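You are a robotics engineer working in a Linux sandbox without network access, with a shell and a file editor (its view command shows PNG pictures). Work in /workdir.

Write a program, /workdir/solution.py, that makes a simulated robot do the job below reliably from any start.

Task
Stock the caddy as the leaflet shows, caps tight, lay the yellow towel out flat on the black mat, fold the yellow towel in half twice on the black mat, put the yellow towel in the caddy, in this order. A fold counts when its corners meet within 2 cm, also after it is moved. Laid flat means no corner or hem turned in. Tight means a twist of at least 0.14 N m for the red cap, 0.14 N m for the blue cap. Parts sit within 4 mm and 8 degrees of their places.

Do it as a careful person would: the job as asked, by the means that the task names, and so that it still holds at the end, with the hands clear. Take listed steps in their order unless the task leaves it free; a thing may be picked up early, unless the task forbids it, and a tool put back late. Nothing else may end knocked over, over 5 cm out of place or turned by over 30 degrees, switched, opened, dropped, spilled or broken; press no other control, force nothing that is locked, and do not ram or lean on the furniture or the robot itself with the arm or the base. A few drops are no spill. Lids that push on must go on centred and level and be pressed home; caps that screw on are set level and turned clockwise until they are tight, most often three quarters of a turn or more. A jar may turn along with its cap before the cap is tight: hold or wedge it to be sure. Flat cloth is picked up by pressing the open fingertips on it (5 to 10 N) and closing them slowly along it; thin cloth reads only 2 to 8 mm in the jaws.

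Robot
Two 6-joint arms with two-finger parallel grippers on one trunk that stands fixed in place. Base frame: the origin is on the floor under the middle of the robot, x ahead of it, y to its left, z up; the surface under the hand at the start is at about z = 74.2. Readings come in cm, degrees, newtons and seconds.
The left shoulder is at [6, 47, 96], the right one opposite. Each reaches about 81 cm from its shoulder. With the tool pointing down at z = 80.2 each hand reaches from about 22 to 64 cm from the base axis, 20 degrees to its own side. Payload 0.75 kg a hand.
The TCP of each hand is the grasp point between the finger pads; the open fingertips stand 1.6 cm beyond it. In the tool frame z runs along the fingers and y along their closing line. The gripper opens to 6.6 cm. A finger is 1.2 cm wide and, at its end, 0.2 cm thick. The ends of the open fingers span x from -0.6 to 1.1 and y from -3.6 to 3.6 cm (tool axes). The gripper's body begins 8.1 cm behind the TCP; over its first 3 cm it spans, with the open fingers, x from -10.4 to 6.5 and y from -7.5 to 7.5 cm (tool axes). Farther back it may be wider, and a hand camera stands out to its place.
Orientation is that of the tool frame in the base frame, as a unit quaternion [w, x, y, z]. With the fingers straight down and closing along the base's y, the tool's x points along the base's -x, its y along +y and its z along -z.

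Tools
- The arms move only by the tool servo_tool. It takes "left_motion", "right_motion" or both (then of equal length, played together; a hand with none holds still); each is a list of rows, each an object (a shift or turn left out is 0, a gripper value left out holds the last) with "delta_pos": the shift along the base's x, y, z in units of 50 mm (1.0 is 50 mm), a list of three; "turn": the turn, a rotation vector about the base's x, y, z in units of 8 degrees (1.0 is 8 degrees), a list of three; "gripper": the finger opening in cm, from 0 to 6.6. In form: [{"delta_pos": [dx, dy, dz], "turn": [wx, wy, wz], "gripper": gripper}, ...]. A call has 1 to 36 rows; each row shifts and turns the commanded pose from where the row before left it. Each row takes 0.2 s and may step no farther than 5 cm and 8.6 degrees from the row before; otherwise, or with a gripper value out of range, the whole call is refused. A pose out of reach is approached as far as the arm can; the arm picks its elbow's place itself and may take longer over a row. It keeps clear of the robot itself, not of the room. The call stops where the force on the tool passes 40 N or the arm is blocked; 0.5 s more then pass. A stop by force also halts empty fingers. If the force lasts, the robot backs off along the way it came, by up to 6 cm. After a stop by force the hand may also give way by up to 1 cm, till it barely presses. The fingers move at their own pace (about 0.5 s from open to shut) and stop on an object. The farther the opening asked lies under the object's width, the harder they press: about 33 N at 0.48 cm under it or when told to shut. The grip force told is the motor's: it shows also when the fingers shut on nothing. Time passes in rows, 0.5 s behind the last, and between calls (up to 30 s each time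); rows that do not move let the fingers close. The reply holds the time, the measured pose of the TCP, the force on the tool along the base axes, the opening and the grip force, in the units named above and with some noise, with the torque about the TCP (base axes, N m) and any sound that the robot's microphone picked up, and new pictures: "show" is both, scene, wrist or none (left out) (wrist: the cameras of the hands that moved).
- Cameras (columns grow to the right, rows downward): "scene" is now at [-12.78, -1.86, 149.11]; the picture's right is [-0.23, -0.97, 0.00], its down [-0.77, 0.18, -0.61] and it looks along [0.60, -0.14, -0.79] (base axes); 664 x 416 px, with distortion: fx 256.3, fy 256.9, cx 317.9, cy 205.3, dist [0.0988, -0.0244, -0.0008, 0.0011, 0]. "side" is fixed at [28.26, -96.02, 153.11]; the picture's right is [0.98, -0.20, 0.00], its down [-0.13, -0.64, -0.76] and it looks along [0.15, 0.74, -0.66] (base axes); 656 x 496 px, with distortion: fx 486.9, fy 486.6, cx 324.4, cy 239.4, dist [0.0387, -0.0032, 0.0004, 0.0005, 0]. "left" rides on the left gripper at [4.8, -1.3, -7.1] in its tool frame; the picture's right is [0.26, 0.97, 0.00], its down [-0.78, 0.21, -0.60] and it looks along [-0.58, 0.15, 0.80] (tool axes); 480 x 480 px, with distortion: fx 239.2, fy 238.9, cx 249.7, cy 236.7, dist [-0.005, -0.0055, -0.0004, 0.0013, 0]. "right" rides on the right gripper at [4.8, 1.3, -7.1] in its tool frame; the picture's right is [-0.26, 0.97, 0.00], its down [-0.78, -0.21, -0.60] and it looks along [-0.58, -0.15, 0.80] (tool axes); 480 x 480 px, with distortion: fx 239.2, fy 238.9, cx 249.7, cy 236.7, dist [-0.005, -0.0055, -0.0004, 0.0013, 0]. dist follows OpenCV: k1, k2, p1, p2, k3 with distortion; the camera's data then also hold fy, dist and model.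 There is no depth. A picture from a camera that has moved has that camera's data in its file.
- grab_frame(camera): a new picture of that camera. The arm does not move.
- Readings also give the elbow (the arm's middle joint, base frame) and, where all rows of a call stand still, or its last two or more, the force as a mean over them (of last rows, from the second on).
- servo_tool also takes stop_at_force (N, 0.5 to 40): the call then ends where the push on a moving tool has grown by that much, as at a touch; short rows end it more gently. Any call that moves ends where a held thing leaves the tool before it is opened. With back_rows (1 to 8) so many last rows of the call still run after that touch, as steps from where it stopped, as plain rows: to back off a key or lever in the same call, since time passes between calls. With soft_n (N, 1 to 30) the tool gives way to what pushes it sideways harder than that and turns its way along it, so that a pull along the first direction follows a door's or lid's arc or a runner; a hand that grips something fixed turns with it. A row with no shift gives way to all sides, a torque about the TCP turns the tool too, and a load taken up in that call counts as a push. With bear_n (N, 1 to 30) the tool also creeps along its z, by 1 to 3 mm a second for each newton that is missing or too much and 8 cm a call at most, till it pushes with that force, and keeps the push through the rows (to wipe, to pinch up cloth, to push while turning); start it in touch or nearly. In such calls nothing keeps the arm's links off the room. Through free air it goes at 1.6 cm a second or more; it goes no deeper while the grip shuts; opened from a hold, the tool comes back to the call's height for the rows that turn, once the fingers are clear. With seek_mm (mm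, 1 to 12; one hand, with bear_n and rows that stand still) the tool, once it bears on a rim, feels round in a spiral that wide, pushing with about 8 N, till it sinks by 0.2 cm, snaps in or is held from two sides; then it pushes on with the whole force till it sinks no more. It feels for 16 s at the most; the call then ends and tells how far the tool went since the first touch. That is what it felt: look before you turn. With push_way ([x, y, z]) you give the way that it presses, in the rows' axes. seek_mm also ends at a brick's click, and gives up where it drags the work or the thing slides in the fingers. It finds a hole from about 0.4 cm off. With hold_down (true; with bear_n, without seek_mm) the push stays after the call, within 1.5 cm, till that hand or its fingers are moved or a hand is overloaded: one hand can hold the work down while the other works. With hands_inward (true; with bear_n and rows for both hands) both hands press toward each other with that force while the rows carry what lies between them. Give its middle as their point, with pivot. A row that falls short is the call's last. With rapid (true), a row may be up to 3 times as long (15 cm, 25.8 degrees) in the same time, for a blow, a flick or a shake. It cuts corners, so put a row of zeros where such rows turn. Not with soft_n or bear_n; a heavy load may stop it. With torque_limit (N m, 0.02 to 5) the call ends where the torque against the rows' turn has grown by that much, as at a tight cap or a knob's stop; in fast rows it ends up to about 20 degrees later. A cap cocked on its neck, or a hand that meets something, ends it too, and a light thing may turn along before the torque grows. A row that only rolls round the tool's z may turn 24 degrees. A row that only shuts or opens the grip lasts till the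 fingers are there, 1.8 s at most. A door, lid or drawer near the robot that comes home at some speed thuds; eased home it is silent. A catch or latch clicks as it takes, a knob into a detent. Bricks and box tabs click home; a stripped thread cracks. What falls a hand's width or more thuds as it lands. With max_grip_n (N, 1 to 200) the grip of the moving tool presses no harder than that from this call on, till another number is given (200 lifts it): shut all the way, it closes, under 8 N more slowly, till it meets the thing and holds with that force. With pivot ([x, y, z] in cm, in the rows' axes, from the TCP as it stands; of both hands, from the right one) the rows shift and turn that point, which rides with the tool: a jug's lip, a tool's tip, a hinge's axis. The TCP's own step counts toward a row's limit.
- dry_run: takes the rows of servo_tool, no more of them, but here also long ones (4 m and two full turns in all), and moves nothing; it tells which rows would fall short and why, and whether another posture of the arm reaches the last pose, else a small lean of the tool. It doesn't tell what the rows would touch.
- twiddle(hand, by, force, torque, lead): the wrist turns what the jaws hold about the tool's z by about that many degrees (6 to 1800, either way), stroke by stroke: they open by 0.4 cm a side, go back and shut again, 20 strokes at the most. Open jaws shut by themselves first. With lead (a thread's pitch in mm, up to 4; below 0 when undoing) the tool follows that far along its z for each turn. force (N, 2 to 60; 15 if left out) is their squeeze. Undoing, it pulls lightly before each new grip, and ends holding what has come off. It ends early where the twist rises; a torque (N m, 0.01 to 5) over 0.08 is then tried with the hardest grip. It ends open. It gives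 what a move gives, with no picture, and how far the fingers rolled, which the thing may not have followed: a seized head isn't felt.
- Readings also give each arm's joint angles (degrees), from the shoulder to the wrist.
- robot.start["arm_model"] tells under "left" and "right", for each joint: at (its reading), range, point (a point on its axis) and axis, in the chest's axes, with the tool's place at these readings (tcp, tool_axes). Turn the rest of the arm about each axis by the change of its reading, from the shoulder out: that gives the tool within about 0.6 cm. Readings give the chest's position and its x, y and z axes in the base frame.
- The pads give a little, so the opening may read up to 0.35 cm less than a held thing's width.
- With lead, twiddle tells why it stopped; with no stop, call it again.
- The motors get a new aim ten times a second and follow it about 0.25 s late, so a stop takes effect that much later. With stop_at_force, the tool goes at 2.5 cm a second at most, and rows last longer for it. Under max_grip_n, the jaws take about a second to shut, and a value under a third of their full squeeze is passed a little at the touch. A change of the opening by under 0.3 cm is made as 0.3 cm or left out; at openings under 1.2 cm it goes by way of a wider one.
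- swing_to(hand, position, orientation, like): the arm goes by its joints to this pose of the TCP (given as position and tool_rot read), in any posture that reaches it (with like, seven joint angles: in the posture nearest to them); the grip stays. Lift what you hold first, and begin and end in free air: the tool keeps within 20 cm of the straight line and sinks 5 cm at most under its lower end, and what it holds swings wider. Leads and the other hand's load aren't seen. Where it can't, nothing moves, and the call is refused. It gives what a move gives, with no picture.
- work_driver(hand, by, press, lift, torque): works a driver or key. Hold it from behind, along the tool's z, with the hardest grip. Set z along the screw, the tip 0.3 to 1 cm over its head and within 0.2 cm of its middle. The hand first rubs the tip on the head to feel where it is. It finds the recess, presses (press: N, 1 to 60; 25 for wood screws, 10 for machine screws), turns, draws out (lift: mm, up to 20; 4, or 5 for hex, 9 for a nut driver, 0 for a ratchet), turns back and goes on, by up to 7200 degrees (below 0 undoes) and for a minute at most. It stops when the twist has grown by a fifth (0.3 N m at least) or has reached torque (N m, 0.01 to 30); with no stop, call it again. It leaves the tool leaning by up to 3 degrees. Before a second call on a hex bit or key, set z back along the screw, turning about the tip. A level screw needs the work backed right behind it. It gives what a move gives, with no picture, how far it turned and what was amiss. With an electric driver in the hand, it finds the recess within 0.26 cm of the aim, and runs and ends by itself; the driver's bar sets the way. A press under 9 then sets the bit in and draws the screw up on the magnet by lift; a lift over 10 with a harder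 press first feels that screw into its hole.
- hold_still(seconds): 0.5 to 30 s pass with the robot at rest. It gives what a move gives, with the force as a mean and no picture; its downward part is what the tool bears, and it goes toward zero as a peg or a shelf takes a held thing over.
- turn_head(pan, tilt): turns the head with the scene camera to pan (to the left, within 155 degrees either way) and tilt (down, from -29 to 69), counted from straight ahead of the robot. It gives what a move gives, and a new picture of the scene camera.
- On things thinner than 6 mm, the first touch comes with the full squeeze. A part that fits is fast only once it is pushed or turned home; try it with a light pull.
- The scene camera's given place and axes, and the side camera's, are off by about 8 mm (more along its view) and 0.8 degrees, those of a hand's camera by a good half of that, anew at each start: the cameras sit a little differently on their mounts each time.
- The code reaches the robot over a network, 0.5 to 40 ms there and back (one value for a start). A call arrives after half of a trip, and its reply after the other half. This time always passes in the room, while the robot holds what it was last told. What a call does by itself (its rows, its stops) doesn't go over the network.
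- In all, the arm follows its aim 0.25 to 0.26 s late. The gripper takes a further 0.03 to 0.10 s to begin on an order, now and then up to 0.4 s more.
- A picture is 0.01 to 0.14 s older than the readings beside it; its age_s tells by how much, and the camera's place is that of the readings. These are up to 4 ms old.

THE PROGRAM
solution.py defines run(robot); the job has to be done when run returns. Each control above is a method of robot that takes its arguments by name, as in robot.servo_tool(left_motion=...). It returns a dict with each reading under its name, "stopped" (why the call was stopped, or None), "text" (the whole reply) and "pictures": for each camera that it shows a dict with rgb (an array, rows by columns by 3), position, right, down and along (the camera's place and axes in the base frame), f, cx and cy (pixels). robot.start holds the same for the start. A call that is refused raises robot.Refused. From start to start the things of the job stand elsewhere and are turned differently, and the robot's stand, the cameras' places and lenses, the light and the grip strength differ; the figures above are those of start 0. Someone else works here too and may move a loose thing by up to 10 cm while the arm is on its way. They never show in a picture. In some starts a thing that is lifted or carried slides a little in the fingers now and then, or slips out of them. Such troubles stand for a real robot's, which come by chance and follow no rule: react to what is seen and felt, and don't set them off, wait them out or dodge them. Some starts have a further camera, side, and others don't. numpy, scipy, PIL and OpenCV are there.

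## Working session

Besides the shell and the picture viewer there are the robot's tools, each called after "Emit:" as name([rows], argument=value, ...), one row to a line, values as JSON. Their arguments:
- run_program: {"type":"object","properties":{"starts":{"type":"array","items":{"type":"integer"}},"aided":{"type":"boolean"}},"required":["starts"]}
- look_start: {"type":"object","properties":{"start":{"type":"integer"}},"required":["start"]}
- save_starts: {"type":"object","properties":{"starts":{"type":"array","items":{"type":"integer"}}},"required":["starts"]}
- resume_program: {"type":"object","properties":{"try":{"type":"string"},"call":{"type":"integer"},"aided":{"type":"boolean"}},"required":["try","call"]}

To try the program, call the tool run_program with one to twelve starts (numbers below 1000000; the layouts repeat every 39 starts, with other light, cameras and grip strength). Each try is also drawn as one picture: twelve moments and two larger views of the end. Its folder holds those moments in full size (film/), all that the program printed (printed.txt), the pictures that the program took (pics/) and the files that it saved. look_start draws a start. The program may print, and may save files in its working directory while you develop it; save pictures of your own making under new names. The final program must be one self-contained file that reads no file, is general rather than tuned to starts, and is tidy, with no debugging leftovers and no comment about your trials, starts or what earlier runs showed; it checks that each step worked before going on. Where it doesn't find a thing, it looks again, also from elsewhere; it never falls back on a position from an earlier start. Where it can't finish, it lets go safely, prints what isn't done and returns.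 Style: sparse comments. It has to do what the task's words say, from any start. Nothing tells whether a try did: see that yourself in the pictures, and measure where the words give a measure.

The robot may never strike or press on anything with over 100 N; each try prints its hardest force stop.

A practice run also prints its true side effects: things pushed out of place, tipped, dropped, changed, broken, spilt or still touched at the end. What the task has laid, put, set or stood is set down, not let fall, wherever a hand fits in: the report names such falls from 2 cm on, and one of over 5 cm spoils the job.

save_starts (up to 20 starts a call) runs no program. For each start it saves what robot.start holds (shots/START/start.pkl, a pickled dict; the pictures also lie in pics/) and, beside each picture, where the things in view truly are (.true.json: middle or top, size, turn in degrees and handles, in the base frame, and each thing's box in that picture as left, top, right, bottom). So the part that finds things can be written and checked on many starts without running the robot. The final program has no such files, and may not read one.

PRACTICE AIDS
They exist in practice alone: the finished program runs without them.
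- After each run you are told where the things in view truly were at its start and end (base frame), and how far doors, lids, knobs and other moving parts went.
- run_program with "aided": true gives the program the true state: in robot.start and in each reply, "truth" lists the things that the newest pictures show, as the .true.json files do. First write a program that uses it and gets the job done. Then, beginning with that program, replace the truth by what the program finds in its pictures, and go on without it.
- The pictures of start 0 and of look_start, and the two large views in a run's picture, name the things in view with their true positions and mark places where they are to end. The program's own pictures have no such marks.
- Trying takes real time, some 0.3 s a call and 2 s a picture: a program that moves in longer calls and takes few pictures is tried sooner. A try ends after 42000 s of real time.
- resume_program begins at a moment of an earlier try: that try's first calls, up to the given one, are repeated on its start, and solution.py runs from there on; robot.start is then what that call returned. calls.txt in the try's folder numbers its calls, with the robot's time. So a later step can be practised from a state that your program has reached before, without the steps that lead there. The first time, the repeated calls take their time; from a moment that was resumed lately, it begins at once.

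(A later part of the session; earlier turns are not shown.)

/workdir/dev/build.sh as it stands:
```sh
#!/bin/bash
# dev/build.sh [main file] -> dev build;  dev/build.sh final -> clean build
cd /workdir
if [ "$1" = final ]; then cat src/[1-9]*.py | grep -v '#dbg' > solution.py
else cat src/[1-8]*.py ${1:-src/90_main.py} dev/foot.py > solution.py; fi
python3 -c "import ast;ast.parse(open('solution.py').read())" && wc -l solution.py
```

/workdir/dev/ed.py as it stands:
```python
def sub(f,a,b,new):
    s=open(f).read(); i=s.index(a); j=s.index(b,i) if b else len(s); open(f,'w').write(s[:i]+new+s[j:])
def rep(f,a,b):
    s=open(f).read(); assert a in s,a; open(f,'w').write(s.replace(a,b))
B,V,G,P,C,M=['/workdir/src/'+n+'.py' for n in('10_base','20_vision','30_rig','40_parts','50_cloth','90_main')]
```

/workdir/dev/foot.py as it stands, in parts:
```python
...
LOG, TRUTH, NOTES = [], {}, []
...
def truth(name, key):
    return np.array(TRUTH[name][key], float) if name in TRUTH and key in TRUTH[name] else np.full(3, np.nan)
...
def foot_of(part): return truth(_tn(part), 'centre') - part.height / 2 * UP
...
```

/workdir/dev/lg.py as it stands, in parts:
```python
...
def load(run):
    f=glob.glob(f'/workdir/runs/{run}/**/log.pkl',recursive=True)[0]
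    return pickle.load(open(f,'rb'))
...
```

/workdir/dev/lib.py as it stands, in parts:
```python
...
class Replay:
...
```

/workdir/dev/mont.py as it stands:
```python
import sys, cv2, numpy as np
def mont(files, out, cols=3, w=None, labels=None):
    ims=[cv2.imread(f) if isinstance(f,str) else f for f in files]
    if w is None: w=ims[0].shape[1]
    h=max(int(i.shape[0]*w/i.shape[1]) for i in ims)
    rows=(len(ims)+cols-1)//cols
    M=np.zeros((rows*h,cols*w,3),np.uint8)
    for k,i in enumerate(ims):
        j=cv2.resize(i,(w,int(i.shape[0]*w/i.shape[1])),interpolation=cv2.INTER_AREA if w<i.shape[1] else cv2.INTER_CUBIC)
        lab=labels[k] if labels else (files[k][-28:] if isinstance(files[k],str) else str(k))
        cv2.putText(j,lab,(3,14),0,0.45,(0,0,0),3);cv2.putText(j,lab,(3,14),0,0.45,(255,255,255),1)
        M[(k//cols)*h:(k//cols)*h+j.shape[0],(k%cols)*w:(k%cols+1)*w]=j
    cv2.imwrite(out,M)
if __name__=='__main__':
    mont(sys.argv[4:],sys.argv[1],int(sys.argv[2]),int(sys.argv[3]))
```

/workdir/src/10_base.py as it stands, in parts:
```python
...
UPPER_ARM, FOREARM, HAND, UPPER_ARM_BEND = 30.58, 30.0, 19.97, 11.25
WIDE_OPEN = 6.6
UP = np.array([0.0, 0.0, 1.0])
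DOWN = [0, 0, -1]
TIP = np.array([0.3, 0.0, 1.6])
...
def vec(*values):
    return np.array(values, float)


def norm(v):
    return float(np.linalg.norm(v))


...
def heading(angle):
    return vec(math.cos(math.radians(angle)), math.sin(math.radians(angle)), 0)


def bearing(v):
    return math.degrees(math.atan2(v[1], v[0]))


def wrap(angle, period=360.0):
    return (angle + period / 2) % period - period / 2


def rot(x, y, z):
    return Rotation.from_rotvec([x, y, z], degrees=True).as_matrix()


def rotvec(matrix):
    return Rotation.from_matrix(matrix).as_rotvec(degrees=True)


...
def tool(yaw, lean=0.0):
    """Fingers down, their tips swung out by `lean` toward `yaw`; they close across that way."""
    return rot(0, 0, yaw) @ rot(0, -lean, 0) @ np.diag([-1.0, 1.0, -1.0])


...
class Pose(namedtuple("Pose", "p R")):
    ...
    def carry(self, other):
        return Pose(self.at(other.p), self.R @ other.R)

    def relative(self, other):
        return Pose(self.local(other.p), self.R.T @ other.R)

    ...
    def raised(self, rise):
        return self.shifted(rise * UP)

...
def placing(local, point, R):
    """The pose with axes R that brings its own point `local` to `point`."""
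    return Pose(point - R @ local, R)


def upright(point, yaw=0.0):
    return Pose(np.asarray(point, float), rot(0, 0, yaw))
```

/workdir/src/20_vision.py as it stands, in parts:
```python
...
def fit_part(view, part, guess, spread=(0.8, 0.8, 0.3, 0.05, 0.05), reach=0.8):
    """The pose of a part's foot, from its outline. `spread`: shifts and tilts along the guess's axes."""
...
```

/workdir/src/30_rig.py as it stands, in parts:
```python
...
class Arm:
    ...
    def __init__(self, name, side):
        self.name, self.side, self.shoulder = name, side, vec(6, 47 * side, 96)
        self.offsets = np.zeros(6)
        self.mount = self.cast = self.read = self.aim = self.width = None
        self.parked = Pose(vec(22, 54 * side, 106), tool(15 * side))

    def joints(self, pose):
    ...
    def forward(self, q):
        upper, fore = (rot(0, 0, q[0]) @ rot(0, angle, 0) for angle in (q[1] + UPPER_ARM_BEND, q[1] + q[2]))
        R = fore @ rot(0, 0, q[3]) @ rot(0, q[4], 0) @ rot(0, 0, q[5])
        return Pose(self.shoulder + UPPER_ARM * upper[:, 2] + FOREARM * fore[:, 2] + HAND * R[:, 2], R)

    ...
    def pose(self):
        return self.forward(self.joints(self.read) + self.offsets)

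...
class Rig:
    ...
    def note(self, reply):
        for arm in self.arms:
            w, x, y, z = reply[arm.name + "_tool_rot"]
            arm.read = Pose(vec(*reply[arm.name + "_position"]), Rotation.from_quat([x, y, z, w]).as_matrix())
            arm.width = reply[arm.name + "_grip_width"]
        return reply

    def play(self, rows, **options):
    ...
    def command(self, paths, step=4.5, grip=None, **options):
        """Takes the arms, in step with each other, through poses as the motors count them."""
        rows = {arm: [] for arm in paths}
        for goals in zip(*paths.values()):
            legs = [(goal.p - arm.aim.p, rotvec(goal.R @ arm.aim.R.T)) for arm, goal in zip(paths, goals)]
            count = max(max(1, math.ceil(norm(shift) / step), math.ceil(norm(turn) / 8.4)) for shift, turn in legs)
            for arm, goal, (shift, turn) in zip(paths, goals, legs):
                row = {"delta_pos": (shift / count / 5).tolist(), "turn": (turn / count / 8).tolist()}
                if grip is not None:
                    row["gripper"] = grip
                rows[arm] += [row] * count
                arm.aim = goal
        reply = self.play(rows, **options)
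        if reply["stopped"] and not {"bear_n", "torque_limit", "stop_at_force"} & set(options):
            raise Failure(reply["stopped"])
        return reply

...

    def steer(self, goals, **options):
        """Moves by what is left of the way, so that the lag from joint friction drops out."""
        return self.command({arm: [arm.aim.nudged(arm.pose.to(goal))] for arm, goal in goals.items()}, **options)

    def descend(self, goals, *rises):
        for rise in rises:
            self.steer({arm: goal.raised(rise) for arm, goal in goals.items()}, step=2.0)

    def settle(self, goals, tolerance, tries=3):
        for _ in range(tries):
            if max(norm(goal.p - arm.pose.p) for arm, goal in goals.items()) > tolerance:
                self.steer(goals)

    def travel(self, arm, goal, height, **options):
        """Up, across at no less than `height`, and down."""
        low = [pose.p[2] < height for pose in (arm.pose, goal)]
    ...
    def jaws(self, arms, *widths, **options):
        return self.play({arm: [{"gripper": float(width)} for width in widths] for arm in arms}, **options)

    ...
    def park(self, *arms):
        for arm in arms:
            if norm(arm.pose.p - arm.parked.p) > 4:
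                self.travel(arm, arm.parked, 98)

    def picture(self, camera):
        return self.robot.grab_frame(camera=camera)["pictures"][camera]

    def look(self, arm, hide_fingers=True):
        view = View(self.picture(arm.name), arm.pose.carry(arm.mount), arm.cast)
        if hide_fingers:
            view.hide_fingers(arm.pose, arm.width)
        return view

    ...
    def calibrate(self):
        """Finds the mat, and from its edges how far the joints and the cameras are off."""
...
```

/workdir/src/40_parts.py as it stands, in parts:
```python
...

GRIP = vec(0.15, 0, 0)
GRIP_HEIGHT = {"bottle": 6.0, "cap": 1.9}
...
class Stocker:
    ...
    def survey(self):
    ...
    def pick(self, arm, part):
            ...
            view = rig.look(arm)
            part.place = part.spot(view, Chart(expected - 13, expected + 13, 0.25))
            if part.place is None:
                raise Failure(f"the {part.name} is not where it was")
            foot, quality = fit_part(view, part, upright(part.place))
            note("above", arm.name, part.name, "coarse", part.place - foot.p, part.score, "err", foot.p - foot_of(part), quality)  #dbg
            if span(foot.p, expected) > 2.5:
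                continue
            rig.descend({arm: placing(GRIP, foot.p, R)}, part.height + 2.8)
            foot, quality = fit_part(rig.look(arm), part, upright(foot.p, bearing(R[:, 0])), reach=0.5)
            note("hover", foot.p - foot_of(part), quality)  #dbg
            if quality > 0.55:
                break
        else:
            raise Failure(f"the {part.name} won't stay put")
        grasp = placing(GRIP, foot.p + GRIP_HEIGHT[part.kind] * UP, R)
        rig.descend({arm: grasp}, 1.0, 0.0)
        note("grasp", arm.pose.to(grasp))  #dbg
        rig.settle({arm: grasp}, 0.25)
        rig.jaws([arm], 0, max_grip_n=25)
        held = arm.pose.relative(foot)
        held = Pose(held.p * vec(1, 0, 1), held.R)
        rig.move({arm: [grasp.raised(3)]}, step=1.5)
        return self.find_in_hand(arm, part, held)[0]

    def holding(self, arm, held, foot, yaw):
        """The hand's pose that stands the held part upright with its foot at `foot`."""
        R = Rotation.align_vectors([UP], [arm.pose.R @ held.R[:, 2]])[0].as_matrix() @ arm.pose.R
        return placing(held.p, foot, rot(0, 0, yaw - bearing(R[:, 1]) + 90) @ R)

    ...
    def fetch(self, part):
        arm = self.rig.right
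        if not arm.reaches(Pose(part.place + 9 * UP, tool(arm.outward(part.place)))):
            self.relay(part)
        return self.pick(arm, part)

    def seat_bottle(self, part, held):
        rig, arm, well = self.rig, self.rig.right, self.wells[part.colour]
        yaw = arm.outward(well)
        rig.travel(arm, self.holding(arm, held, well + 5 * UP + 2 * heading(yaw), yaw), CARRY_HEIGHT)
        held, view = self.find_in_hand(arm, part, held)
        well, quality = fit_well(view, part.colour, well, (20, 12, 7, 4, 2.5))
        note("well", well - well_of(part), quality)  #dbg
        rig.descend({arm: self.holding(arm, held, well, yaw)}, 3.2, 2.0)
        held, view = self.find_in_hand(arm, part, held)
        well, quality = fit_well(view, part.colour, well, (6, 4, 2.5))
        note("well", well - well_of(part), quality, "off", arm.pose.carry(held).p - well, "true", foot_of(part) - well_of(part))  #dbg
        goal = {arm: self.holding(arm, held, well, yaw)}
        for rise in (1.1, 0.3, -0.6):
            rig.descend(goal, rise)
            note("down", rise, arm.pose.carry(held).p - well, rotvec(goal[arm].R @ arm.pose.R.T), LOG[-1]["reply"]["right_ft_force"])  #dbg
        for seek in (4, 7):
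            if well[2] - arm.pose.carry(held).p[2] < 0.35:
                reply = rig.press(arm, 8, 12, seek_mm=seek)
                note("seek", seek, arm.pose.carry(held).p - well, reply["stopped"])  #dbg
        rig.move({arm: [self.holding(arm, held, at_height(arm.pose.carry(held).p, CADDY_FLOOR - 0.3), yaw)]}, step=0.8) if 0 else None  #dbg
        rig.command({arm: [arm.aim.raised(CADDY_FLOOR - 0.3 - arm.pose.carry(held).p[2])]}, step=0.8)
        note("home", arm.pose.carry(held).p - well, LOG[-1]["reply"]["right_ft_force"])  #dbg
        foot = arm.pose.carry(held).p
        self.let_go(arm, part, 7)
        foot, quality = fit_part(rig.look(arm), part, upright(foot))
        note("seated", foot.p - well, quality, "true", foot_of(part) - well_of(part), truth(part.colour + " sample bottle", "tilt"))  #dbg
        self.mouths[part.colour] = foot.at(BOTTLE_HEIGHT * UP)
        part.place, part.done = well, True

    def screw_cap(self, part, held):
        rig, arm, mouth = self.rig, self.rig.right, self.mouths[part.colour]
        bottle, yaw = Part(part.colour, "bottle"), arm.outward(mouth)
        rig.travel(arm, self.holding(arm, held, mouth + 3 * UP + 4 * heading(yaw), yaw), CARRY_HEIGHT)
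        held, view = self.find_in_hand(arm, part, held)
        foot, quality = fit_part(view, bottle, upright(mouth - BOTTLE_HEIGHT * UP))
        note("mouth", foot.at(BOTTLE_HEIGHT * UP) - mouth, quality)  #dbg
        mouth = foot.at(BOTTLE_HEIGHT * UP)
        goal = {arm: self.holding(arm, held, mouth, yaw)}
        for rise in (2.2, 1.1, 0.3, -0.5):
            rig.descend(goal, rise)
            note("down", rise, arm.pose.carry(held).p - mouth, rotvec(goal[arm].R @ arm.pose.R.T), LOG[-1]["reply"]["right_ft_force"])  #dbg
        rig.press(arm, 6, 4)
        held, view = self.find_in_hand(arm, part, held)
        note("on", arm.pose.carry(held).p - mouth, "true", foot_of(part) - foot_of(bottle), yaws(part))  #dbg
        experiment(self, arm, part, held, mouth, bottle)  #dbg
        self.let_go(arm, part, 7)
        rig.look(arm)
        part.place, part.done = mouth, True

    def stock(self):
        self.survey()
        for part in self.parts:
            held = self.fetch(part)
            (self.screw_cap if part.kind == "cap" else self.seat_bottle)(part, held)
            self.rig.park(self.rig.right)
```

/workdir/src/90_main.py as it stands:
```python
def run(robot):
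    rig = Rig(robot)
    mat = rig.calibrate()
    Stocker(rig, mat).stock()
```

```bash
cd /workdir; cat > dev/t11.py <<'EOF'
exec(open('/workdir/dev/lib.py').read())
def jac(arm,q):
    p=arm.forward(q); return np.column_stack([np.r_[(arm.forward(q+d).p-p.p)/100,np.radians(rotvec(arm.forward(q+d).R@p.R.T))]/np.radians(.01) for d in np.eye(6)*.01])
for run in sys.argv[1:]:
  log=pickle.load(open(f'/workdir/runs/{run}/log.pkl','rb'))
  class B: start=log[0]['reply']
  rig=Rig(B)
  for arm in rig.arms:
    h=arm.name; D=[]; prev=None
    for n,e in enumerate(log):
        if e['call']!='servo_tool' or h+'_motion' not in e['args']: continue
        rig.note(e['reply']); q=arm.joints(arm.read); J=jac(arm,q); F=np.array(e['reply'][h+'_ft_force']); T=np.array(e['reply'][h+'_torque'])
        rows=e['args'][h+'_motion']; cur=(q,J.T@np.r_[F,T],J[:3].T@F,J[3:].T@T)
        if prev is not None and len(rows)<=2 and 'bear_n' not in e['args'] and not e['reply']['stopped']:
            d=sum(np.r_[np.array(r.get('delta_pos',[0,0,0]))*5/100,np.radians(np.array(r.get('turn',[0,0,0]))*8)] for r in rows)
            da=np.degrees(np.linalg.solve(jac(arm,(q+prev[0])/2),d))
            D.append(((q-prev[0])-da,cur[1]-prev[1],cur[2]-prev[2],cur[3]-prev[3]))
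        prev=cur
    D=np.array(D)
    o=[]
    for j in range(6):
        A=D[:,2:,j]; x=np.linalg.lstsq(A,D[:,0,j],rcond=None)[0]; o.append('j%d %s sd %.2f>%.2f'%(j,x,D[:,0,j].std(),(A@x-D[:,0,j]).std()))
    print(run,h,len(D),*o,sep=' | ')
EOF
python3 dev/t11.py 007_start33 008_start10 008_start5 008_start7| sed 's/  */ /g'
```

```text
007_start33 | left | 46 | j0 [0.03 0. ] sd 0.13>0.13 | j1 [ 0.1 -0.09] sd 0.39>0.38 | j2 [0.11 0.38] sd 0.24>0.18 | j3 [-0.07 0.49] sd 0.17>0.16 | j4 [0.03 0.17] sd 0.21>0.22 | j5 [ 1.19e+11 -1.79e-01] sd 0.24>0.24
007_start33 | right | 70 | j0 [0.22 0.02] sd 0.17>0.15 | j1 [0.13 0.07] sd 0.60>0.55 | j2 [0.11 0.36] sd 0.37>0.31 | j3 [-0.07 0.4 ] sd 0.18>0.17 | j4 [0.04 0.44] sd 0.33>0.32 | j5 [-1.11e+13 -1.75e+02] sd 26.74>22.13
008_start10 | left | 14 | j0 [-0.2 -0.41] sd 0.12>0.07 | j1 [ 0.18 -0.81] sd 0.51>0.45 | j2 [ 0.06 -0.05] sd 0.29>0.27 | j3 [0.99 0.62] sd 0.21>0.13 | j4 [0.2 0.56] sd 0.37>0.27 | j5 [7.05e+10 8.84e-01] sd 0.27>0.26
008_start10 | right | 29 | j0 [0.01 0.42] sd 0.07>0.06 | j1 [0.2 0.73] sd 0.69>0.56 | j2 [0.13 0.31] sd 0.38>0.29 | j3 [0.62 0.06] sd 0.17>0.14 | j4 [-0.07 0.4 ] sd 0.31>0.27 | j5 [1.86e+09 2.62e+00] sd 0.29>0.26
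008_start5 | left | 16 | j0 [ 0.13 -1.12] sd 0.16>0.13 | j1 [0.08 0.22] sd 0.49>0.48 | j2 [0.03 0.34] sd 0.38>0.38 | j3 [-0.12 0.14] sd 0.15>0.15 | j4 [0.21 0.24] sd 0.51>0.41 | j5 [-2.75e+10 2.91e+00] sd 0.26>0.18
008_start5 | right | 30 | j0 [0.05 0.12] sd 0.11>0.11 | j1 [0.24 0.63] sd 0.63>0.51 | j2 [0.18 0.06] sd 0.50>0.32 | j3 [-0.09 0.8 ] sd 0.26>0.25 | j4 [-0.01 0.87] sd 0.34>0.29 | j5 [2.56e+11 1.16e+00] sd 0.30>0.24
008_start7 | left | 5 | j0 [ 0.02 -0.69] sd 0.07>0.07 | j1 [-0.07 -1.54] sd 0.20>0.15 | j2 [-0.08 0.09] sd 0.47>0.46 | j3 [ 0.04 -4.22] sd 0.12>0.08 | j4 [-0.6 -1.56] sd 0.53>0.51 | j5 [8.57e+10 1.13e+00] sd 0.21>0.01
008_start7 | right | 9 | j0 [-0.01 0.89] sd 0.11>0.10 | j1 [0.47 2.33] sd 0.74>0.55 | j2 [ 0.06 -0.04] sd 0.21>0.16 | j3 [0.13 0.07] sd 0.14>0.13 | j4 [0.01 0.6 ] sd 0.22>0.20 | j5 [-8.14e+10 -1.42e+00] sd 0.19>0.12
```

```bash
cd /workdir; cat > dev/t12.py <<'EOF'
exec(open('/workdir/dev/lib.py').read())
for run in sys.argv[1:]:
    R=Replay(run); arm=R.rig.right
    for n,e in enumerate(R.log):
        if n>84 and e['call']=='servo_tool' and 'right_motion' in e['args']:
            R.rig.note(e['reply']); a=Pose(*e['aim']['right']); r=e['reply']
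            if 'bear_n' in e['args'] or len(e['args']['right_motion'])==1: print(n,e['args'].get('bear_n'),'z axis',np.degrees(arm.pose.R[:2,2]).round(1),'p',arm.pose.p,'aim-read',(a.p-arm.read.p)[:2],'F',r['right_ft_force'],'T',r['right_torque'])
print(R.log[110]['reply']['text'][-400:])
EOF
python3 dev/t12.py 008_start5 | sed 's/  */ /g'; python3 - <<'EOF'
exec(open('/workdir/dev/lib.py').read())
R=Replay('008_start10'); ims=[cv2.imread(R.files[n,'right'])[60:330,130:400] for n in(88,95,110,127)]
R=Replay('008_start5'); ims+=[cv2.imread(R.files[n,'right'])[60:330,130:400] for n in(90,112,126,130)]
mont(ims,'v/a.png',8,240)
EOF
```

```text
86 None z axis [ 2. -0.8] p [ 52.05 -49.03 86.25] aim-read [ 0.32 -0.02] F [13.3, -1.7, -2.7] T [0.07, 0.19, -0.03]
87 None z axis [ 2.6 -0.9] p [ 52.18 -49.03 86.05] aim-read [ 0.22 -0.11] F [2.1, -0.4, -0.4] T [0.04, -0.06, -0.03]
88 None z axis [ 2.6 -0.9] p [ 52.24 -49.03 85.37] aim-read [ 0.06 -0.19] F [2.0, 0.2, 3.7] T [0.01, 0.18, 0.01]
89 6 z axis [ 2.7 -0.9] p [ 52.27 -49.08 84.33] aim-read [ 0.03 -0.13] F [3.6, -0.1, 9.0] T [0.15, 0.36, -0.03]
91 None z axis [ 2.9 -0.9] p [ 52.31 -49.09 84.31] aim-read [-0.01 -0.12] F [2.7, -0.4, 8.6] T [0.11, 0.39, -0.02]
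92 6 z axis [ 2.6 -1.6] p [ 52.19 -49.55 84.25] aim-read [0.11 0.34] F [-7.5, -1.2, 7.8] T [-0.31, 0.06, 0.05]
94 6 z axis [ 1.6 -1.8] p [ 51.85 -49.54 84.15] aim-read [0.45 0.32] F [-10.8, -1.6, 9.7] T [-0.1, 0.28, 0.15]
96 6 z axis [ 0.7 -1.4] p [ 51.7 -49.3 84.1] aim-read [0.6 0.08] F [-10.5, -1.2, 10.3] T [0.2, 0.44, 0.02]
98 None z axis [ 0.9 -1.3] p [ 51.86 -49.09 83.74] aim-read [ 0.44 -0.13] F [-10.3, -0.1, 2.1] T [0.07, -0.21, -0.03]
101 None z axis [-0.2 -0.2] p [ 51.84 -49.32 84.05] aim-read [ 0.26 -0.05] F [11.3, -1.0, -3.0] T [-0.03, 0.22, 0.03]
102 None z axis [-0.1 0.1] p [ 51.79 -49.28 84.09] aim-read [ 0.3 -0.09] F [10.0, -1.2, 0.5] T [0.07, 0.15, -0.04]
103 6 z axis [1.5 0.1] p [ 51.95 -49.29 83.86] aim-read [ 0.14 -0.07] F [5.0, -0.1, 9.6] T [-0.18, 0.58, 0.12]
105 6 z axis [2. 0.4] p [ 52. -49.19 83.8 ] aim-read [ 0.09 -0.17] F [2.3, 1.2, 9.0] T [-0.03, 0.37, 0.07]
107 12 z axis [2.7 0.1] p [ 52.08 -49.27 83.72] aim-read [ 0.01 -0.09] F [-3.7, -0.6, 10.2] T [-0.07, -0.04, 0.06]
109 18 z axis [ 3.1 -0.6] p [ 52.16 -49.34 83.52] aim-read [-0.07 -0.02] F [-11.1, -0.5, 18.6] T [-0.23, 0.04, 0.08]
111 24 z axis [ 2.7 -0.6] p [ 52.01 -49.29 83.32] aim-read [ 0.08 -0.07] F [-13.8, 0.7, 25.1] T [0.04, 0.88, 0.14]
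113 30 z axis [ 2.2 -0.7] p [ 51.88 -49.4 83.36] aim-read [0.21 0.04] F [-4.5, 0.5, 3.1] T [0.0, -0.18, -0.05]
115 None z axis [ 2.6 -0.7] p [ 52. -49.41 83.37] aim-read [-0.12 0.01] F [-1.5, 0.0, 2.2] T [0.06, 0.01, 0.0]
117 None z axis [ 0. -0.4] p [ 51.99 -49.24 84.17] aim-read [-0.22 0.03] F [12.5, -0.4, -2.1] T [-0.04, 0.18, 0.02]
118 None z axis [-0. 0.5] p [ 51.66 -49. 83.96] aim-read [-0.09 -0.15] F [12.9, -0.3, -2.8] T [-0.06, 0.21, 0.0]
119 None z axis [0. 0.2] p [ 51.66 -49.19 83.97] aim-read [ 0.05 -0.14] F [4.6, -0.3, -3.6] T [0.11, -0.08, -0.03]
120 None z axis [-0. 0.] p [ 51.66 -49.22 83.99] aim-read [ 0.05 -0.11] F [4.5, -0.6, 0.1] T [0.11, -0.03, 0.01]
121 20 z axis [0.8 1. ] p [ 51.99 -49.07 83.53] aim-read [-0.28 -0.25] F [-16.2, 0.8, 20.7] T [-0.11, 0.02, 0.07]
123 20 z axis [1.5 2.1] p [ 52.19 -49.24 83.34] aim-read [-0.49 -0.07] F [-6.6, 0.0, 22.4] T [-0.27, 0.32, 0.15]
125 28 z axis [3. 2.1] p [ 52.58 -49.57 83.44] aim-read [-0.88 0.27] F [-3.8, 0.0, 2.9] T [-0.06, -0.14, -0.11]
127 28 z axis [4.5 0.2] p [ 53.14 -51.81 82.31] aim-read [-0.56 2.27] F [3.5, -0.5, -4.5] T [-0.1, -0.18, -0.02]
takenTraceback (most recent call last):
  File "<stdin>", line 3, in <module>
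KeyError: (130, 'right')
```

View /workdir/v/a.png

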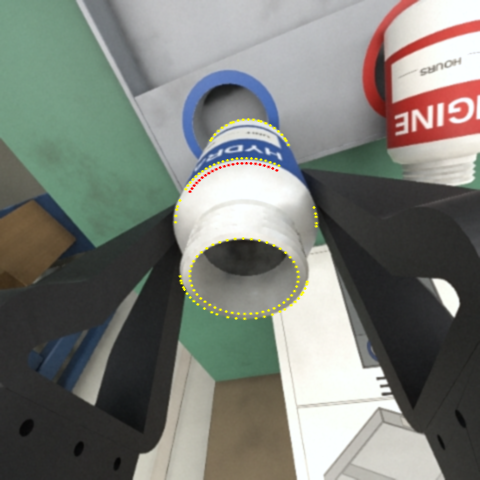

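```bash
cd /workdir; python3 - <<'EOF'
exec(open('dev/ed.py').read())
rep(B,'WIDE_OPEN = 6.6\n','WIDE_OPEN = 6.6\nJOINT_SLACK = np.array([0.15, 0.9, 0.6, 0.0, 0.3, 0.1])\n')
rep(G,'''        self.offsets = np.zeros(6)
        self.mount''','''        self.offsets, self.drift = np.zeros(6), np.zeros(6)
        self.mount''')
rep(G,'''                rows[arm] += [row] * count
                arm.aim = goal
''','''                rows[arm] += [row] * count
                way = arm.joints(goal) - arm.joints(arm.aim)
                arm.aim, arm.drift = goal, np.clip(arm.drift + way / (JOINT_SLACK + 0.01), -1, 1)
''')
rep(G,'''            count = max(max(1, math.ceil(norm(shift) / step), math.ceil(norm(turn) / 8.4)) for shift, turn in legs)''',
'''            sweep = 24.0 if options.get("rapid") else 8.4
            count = max(max(1, math.ceil(norm(shift) / step), math.ceil(norm(turn) / sweep)) for shift, turn in legs)''')
sub(G,'    def steer(','    def settle(','''    def steer(self, goals, **options):
        """Moves each joint by what is left of its way, and by its slack where it turns round."""
        aims = {}
        for arm, goal in goals.items():
            way = arm.joints(goal) - arm.offsets - arm.joints(arm.read)
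            slack = JOINT_SLACK * (np.sign(way) - arm.drift) * 0.6 * (abs(way) > 0.15)
            aims[arm] = [arm.forward(arm.joints(arm.aim) + way + slack)]
        return self.command(aims, **options)

    def descend(self, goals, *rises):
        for rise in rises:
            if rise == rises[-1] or any(arm.pose.p[2] > goal.p[2] + rise + 0.2 for arm, goal in goals.items()):
                self.steer({arm: goal.raised(rise) for arm, goal in goals.items()}, step=2.0)

''')
rep(P,'GRIP = vec(0.15, 0, 0)','GRIP = {"bottle": vec(0.15, 0, 0), "cap": vec(0.0, 0, 0)}')
rep(P,'placing(GRIP, foot.p, R)','placing(GRIP[part.kind], foot.p, R)')
rep(P,'placing(GRIP, foot.p + GRIP','placing(GRIP[part.kind], foot.p + GRIP')
rep(P,'rig.settle({arm: grasp}, 0.25)','rig.settle({arm: grasp}, 0.2)')
rep(P,'well + 5 * UP + 2 * heading(yaw)','well + 6 * UP')
rep(P,'yaw)}, 3.2, 2.0)','yaw)}, 3.8, 2.2)')
rep(P,'mouth + 3 * UP + 4 * heading(yaw)','mouth + 8 * UP + 2.2 * heading(yaw)')
rep(P,'''        for rise in (2.2, 1.1, 0.3, -0.5):
            rig.descend(goal, rise)''','''        for rise in (2.6, 1.4, 0.4, -0.6):
            rig.descend(goal, rise)''')
sub(P,'    def stock(self):',None,'''    def recover(self):
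        for arm in self.rig.arms:
            self.rig.jaws([arm], WIDE_OPEN)
        self.survey()

    def stock(self):
        self.survey()
        for part in self.parts:
            for _ in range(3):
                try:
                    held = self.fetch(part)
                    (self.screw_cap if part.kind == "cap" else self.seat_bottle)(part, held)
                    break
                except Failure as failure:
                    note("FAIL", failure)  #dbg
                    self.recover()
            self.rig.park(self.rig.right)


''')
EOF
cat > dev/m_cap.py <<'EOF'
def experiment(self, arm, part, held, mouth, bottle):
    rig = self.rig
    state = {'held': held, 'sum': 0, 'rel': None}
    def roll(angle, force, pace=8.4, **o):
        n = math.ceil(abs(angle) / pace)
        centre = arm.pose.carry(state['held']).p - arm.pose.p
        rows = [{"turn": [0, 0, 0]}] * 2 + [{"turn": [0, 0, -angle / n / 8]}] * n
        arm.aim = Pose(arm.aim.p + centre - rot(0, 0, -angle) @ centre, rot(0, 0, -angle) @ arm.aim.R)
        r = rig.play({arm: rows}, bear_n=force, push_way=DOWN, pivot=centre.tolist(), hold_down=True, **o)
        rig.picture(arm.name)
        rel = float(wrap(truth(part.colour + ' cap', 'yaw') - truth(part.colour + ' sample bottle', 'yaw')))
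        if state['rel'] is not None: state['sum'] += (state['rel'] - rel + 30) % 360 - 30
        state['rel'] = rel
        note("roll", angle, force, "q6 %.0f" % arm.joints(arm.read)[5], "T", r["right_torque"][2], "F", *np.round(r["right_ft_force"]).astype(int), "p", arm.pose.p - mouth, "turned", int(state['sum']), "bot", int(truth(part.colour + ' sample bottle', 'yaw')), "tilt", int(truth(part.colour + ' cap', 'tilt')), "z %.1f" % (foot_of(part) - foot_of(bottle))[2], "STOP " + r["stopped"][31:50] if r["stopped"] else "")
        return r["stopped"] or r["right_torque"][2] > 0.3
    def regrip():
        rig.jaws([arm], 6.0)
        back = 160 + arm.joints(arm.aim)[5]
        rig.command({arm: [Pose(arm.aim.p + 1.0 * UP, rot(0, 0, back * k) @ arm.aim.R) for k in (1 / 2, 1)]}, rapid=True)
        rig.jaws([arm], 6.0)
        yaw = bearing(arm.pose.R[:, 1]) - 90
        foot, q = fit_part(rig.look(arm, False), part, upright(mouth - 0.95 * UP, yaw), (0.3, 0.3, 0.3, 2, 2), 0.5)
        goal = Pose(foot.p + 1.6 * UP, tool(yaw))
        rig.descend({arm: goal}, 0.0); rig.settle({arm: goal}, 0.15)
        rig.jaws([arm], 0, max_grip_n=200)
        state['held'] = arm.pose.relative(foot)
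        note("regrip", arm.width, "cap", foot.p - mouth, "over ring %.2f" % (foot.p[2] - self.ring_z), rotvec(foot.R @ rot(0, 0, -yaw))[:2], q, "held", state['held'].p)
    rig.jaws([arm], 0, max_grip_n=200)
    roll(1, 6); roll(150, 6)
    stop = False
    for k in range(3):
        regrip()
        while arm.joints(arm.read)[5] < 115 and not stop: stop = roll(50, 15, torque_limit=0.25)
        if stop: break
    regrip()
    for k in range(10):
        if roll(8, 20, pace=4) and LOG[-2]["reply"]["right_torque"][2] > 0.45: break
    regrip()
def run(robot):
    rig = Rig(robot)
    mat = rig.calibrate()
    s = Stocker(rig, mat); s.parts = s.parts[int(abs(mat.p[1]) > 15)::2]; s.stock()
EOF
python3 - <<'EOF'
exec(open('/workdir/dev/ed.py').read())
rep(P,'''        goal = {arm: self.holding(arm, held, well, yaw)}
''','''        self.ring_z = well[2]  #dbg
        goal = {arm: self.holding(arm, held, well, yaw)}
''')
EOF
dev/build.sh dev/m_cap.py
```

```text
890 solution.py
```

Emit:
run_program(starts=[10,5,7,1,2,3,4], aided=true)

```text
start 10: the program ran to its end; ended at 170 s after 153 calls; force stops 0; side effects: none; picture: runs/009_start10/film.png
truly, at the start (base frame, cm): red sample bottle middle [35.8, 30.6, 78.3], turned -122.0 degrees; blue sample bottle middle [26.2, 40.3, 78.3], turned 93.0 degrees; red cap middle [39.5, 40.9, 74.8], turned 38.0 degrees; blue cap middle [34.9, 22.8, 74.8], turned 152.0 degrees; yellow towel middle [56.1, 29.8, 76.0], its own corners [[50.7, 27.7, 74.1], [54.9, 18.0, 74.1], [56.7, 20.4, 75.0], [50.5, 41.0, 74.1]], 20% lying open; black mat top [44.5, -8.0, 74.2], turned -90.0 degrees; caddy top [38.0, -44.5, 74.4], turned -90.0 degrees
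truly, at the end (base frame, cm): red sample bottle middle [52.5, -38.8, 78.7], turned 42.0 degrees; blue sample bottle middle [26.2, 40.3, 78.3], turned 93.0 degrees; red cap middle [52.5, -38.8, 82.8], turned -169.0 degrees; blue cap middle [34.9, 22.8, 74.8], turned 152.0 degrees; yellow towel middle [56.1, 29.8, 76.0], its own corners [[50.7, 27.7, 74.1], [54.9, 18.0, 74.1], [56.7, 20.4, 75.0], [50.5, 41.0, 74.1]], 20% lying open; black mat top [44.5, -8.0, 74.2], turned -90.0 degrees; caddy top [38.0, -44.5, 74.4], turned -90.0 degrees; caddy middle [41.5, -44.5, 75.8], turned -90.0 degrees; leaflet middle [78.8, -42.5, 87.3], turned -94.0 degrees

start 5: the program ran to its end; ended at 180 s after 155 calls; force stops 1, the hardest at 40 N; side effects: none; picture: runs/009_start5/film.png
truly, at the start (base frame, cm): red sample bottle middle [30.6, 12.4, 78.3], turned 79.0 degrees; blue sample bottle middle [36.7, 20.4, 78.3], turned -44.0 degrees; red cap middle [39.5, 11.3, 74.8], turned -114.0 degrees; blue cap middle [38.3, 32.0, 74.8], turned -3.0 degrees; yellow towel middle [58.5, 22.6, 76.0], its own corners [[52.6, 23.1, 74.1], [54.1, 11.5, 74.1], [55.0, 14.3, 77.4], [60.0, 36.5, 74.1]], 21% lying open; black mat top [44.5, -18.0, 74.2], turned -90.0 degrees; caddy top [38.0, -54.5, 74.4], turned -90.0 degrees; caddy middle [41.5, -54.5, 75.8], turned -90.0 degrees
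truly, at the end (base frame, cm): red sample bottle middle [30.6, 12.4, 78.3], turned 79.0 degrees; blue sample bottle middle [52.5, -60.3, 78.7], turned -150.0 degrees; red cap middle [39.5, 11.3, 74.8], turned -114.0 degrees; blue cap middle [52.5, -60.3, 82.8], turned 148.0 degrees; yellow towel middle [58.5, 22.6, 76.0], its own corners [[52.6, 23.1, 74.1], [54.1, 11.5, 74.1], [55.0, 14.3, 77.4], [60.0, 36.5, 74.1]], 21% lying open; black mat top [44.5, -18.0, 74.2], turned -90.0 degrees; caddy top [38.0, -54.6, 74.4], turned -90.0 degrees; caddy middle [41.5, -54.6, 75.8], turned -90.0 degrees

start 7: the program ran to its end; ended at 188 s after 161 calls; force stops 0; side effects: none; picture: runs/009_start7/film.png
truly, at the start (base frame, cm): red sample bottle middle [34.0, 21.8, 78.3], turned -52.0 degrees; blue sample bottle middle [38.0, 33.0, 78.3], turned 41.0 degrees; red cap middle [49.2, 35.0, 74.8], turned 146.0 degrees; blue cap middle [43.6, 23.7, 74.8], turned -166.0 degrees; yellow towel middle [60.9, 28.4, 76.2], its own corners [[54.8, 28.2, 74.1], [56.4, 17.8, 74.1], [58.9, 20.5, 75.8], [63.0, 41.9, 74.1]], 19% lying open; black mat top [49.5, -8.0, 74.2], turned -90.0 degrees; caddy top [43.0, -44.5, 74.4], turned -90.0 degrees
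truly, at the end (base frame, cm): red sample bottle middle [57.6, -38.7, 78.7], turned 129.0 degrees; blue sample bottle middle [38.0, 33.0, 78.3], turned 41.0 degrees; red cap middle [57.6, -38.7, 82.7], turned 136.0 degrees; blue cap middle [43.6, 23.7, 74.8], turned -166.0 degrees; yellow towel middle [60.9, 28.4, 76.2], its own corners [[54.8, 28.2, 74.1], [56.4, 17.8, 74.1], [58.9, 20.5, 75.8], [63.0, 41.9, 74.1]], 19% lying open; black mat top [49.5, -8.0, 74.2], turned -90.0 degrees; caddy top [43.1, -44.5, 74.4], turned -90.0 degrees; caddy middle [46.6, -44.5, 75.8], turned -90.0 degrees

start 1: the program ran to its end; ended at 160 s after 143 calls; force stops 0; side effects: none; picture: runs/009_start1/film.png
truly, at the start (base frame, cm): red sample bottle middle [34.6, 20.8, 78.3], turned -137.0 degrees; blue sample bottle middle [31.3, 43.7, 78.3], turned -67.0 degrees; red cap middle [44.1, 31.8, 74.8], turned 56.0 degrees; blue cap middle [25.3, 23.1, 74.8], turned -23.0 degrees; yellow towel middle [54.9, 31.3, 76.2], its own corners [[48.4, 29.7, 74.1], [53.6, 20.4, 74.1], [58.3, 21.4, 74.1], [57.2, 45.8, 74.6]], 23% lying open; black mat top [44.5, -8.0, 74.2], turned -90.0 degrees; caddy top [38.0, -44.5, 74.4], turned -90.0 degrees
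truly, at the end (base frame, cm): red sample bottle middle [52.6, -38.6, 78.7], turned 100.0 degrees; blue sample bottle middle [31.3, 43.7, 78.3], turned -67.0 degrees; red cap middle [52.6, -38.6, 82.8], turned -142.0 degrees; blue cap middle [25.3, 23.1, 74.8], turned -23.0 degrees; yellow towel middle [54.9, 31.3, 76.2], its own corners [[48.4, 29.7, 74.1], [53.6, 20.4, 74.1], [58.3, 21.4, 74.1], [57.2, 45.8, 74.6]], 23% lying open; black mat top [44.5, -8.0, 74.2], turned -90.0 degrees; caddy top [38.0, -44.5, 74.4], turned -90.0 degrees; caddy middle [41.5, -44.5, 75.8], turned -90.0 degrees; leaflet middle [79.2, -34.4, 87.3], turned -100.0 degrees

start 2: the program ran to its end; ended at 186 s after 164 calls; force stops 1, the hardest at 40 N; side effects: none; picture: runs/009_start2/film.png
truly, at the start (base frame, cm): red sample bottle middle [35.7, 6.2, 78.4], turned -46.0 degrees; blue sample bottle middle [30.8, 28.3, 78.3], turned 47.0 degrees; red cap middle [38.0, 15.9, 74.8], turned 95.0 degrees; blue cap middle [29.0, 15.9, 74.8], turned -155.0 degrees; yellow towel middle [56.4, 17.7, 76.0], its own corners [[50.1, 17.0, 74.1], [53.8, 6.1, 74.1], [60.0, 9.1, 74.9], [57.8, 31.3, 74.1]], 22% lying open; black mat top [44.5, -18.0, 74.2], turned -90.0 degrees; caddy top [38.0, -54.5, 74.4], turned -90.0 degrees
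truly, at the end (base frame, cm): red sample bottle middle [35.7, 6.2, 78.4], turned -46.0 degrees; blue sample bottle middle [52.5, -60.4, 78.7], turned -154.0 degrees; red cap middle [38.0, 15.9, 74.8], turned 95.0 degrees; blue cap middle [52.5, -60.4, 82.7], turned 179.0 degrees; yellow towel middle [56.4, 17.7, 76.0], its own corners [[50.1, 17.0, 74.1], [53.8, 6.1, 74.1], [60.0, 9.1, 74.9], [57.8, 31.3, 74.1]], 22% lying open; black mat top [44.5, -18.0, 74.2], turned -90.0 degrees; caddy top [38.1, -54.5, 74.4], turned -90.0 degrees; caddy middle [41.6, -54.5, 75.8], turned -90.0 degrees

start 3: the program ran to its end; ended at 167 s after 145 calls; force stops 0; side effects: none; picture: runs/009_start3/film.png
truly, at the start (base frame, cm): red sample bottle middle [33.5, 22.6, 78.3], turned 60.0 degrees; blue sample bottle middle [42.2, 11.7, 78.3], turned 65.0 degrees; red cap middle [25.9, 15.7, 74.8], turned -158.0 degrees; blue cap middle [40.7, 34.8, 74.8], turned -97.0 degrees; yellow towel middle [56.2, 18.2, 75.9], its own corners [[49.7, 17.5, 74.1], [51.1, 6.1, 74.1], [60.5, 9.9, 75.0], [56.0, 30.6, 74.2]], 23% lying open; black mat top [44.5, -18.0, 74.2], turned -90.0 degrees; caddy top [38.0, -54.5, 74.4], turned -90.0 degrees
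truly, at the end (base frame, cm): red sample bottle middle [33.5, 22.6, 78.3], turned 60.0 degrees; blue sample bottle middle [52.6, -60.3, 78.7], turned -53.0 degrees; red cap middle [25.9, 15.7, 74.8], turned -158.0 degrees; blue cap middle [52.6, -60.3, 82.8], turned 88.0 degrees; yellow towel middle [56.2, 18.2, 75.9], its own corners [[49.7, 17.5, 74.1], [51.1, 6.1, 74.1], [60.5, 9.9, 75.0], [56.0, 30.6, 74.2]], 23% lying open; black mat top [44.5, -18.0, 74.2], turned -90.0 degrees; caddy top [38.0, -54.5, 74.4], turned -90.0 degrees; caddy middle [41.5, -54.5, 75.8], turned -90.0 degrees

start 4: the program ran to its end; ended at 170 s after 150 calls; force stops 1, the hardest at 40 N; side effects: none; picture: runs/009_start4/film.png
truly, at the start (base frame, cm): red sample bottle middle [33.3, 25.0, 78.3], turned 37.0 degrees; blue sample bottle middle [41.6, 32.3, 78.3], turned -90.0 degrees; red cap middle [46.0, 18.0, 74.8], turned -131.0 degrees; blue cap middle [33.6, 36.6, 74.8], turned -18.0 degrees; yellow towel middle [57.4, 28.3, 76.0], its own corners [[51.9, 26.6, 74.1], [56.5, 15.9, 74.7], [59.7, 19.6, 74.9], [55.7, 43.0, 75.0]], 19% lying open; black mat top [44.5, -8.0, 74.2], turned -90.0 degrees; caddy top [38.0, -44.5, 74.4], turned -90.0 degrees
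truly, at the end (base frame, cm): red sample bottle middle [52.6, -38.7, 78.7], turned -65.0 degrees; blue sample bottle middle [41.6, 32.3, 78.3], turned -90.0 degrees; red cap middle [52.6, -38.7, 82.8], turned 46.0 degrees; blue cap middle [33.6, 36.6, 74.8], turned -18.0 degrees; yellow towel middle [57.4, 28.3, 76.0], its own corners [[51.9, 26.6, 74.1], [56.5, 15.9, 74.7], [59.7, 19.6, 74.9], [55.7, 43.0, 75.0]], 19% lying open; black mat top [44.5, -8.0, 74.2], turned -90.0 degrees; caddy top [38.0, -44.5, 74.4], turned -90.0 degrees; caddy middle [41.5, -44.5, 75.8], turned -90.0 degrees; leaflet middle [80.1, -39.0, 87.3], turned -85.0 degrees
```

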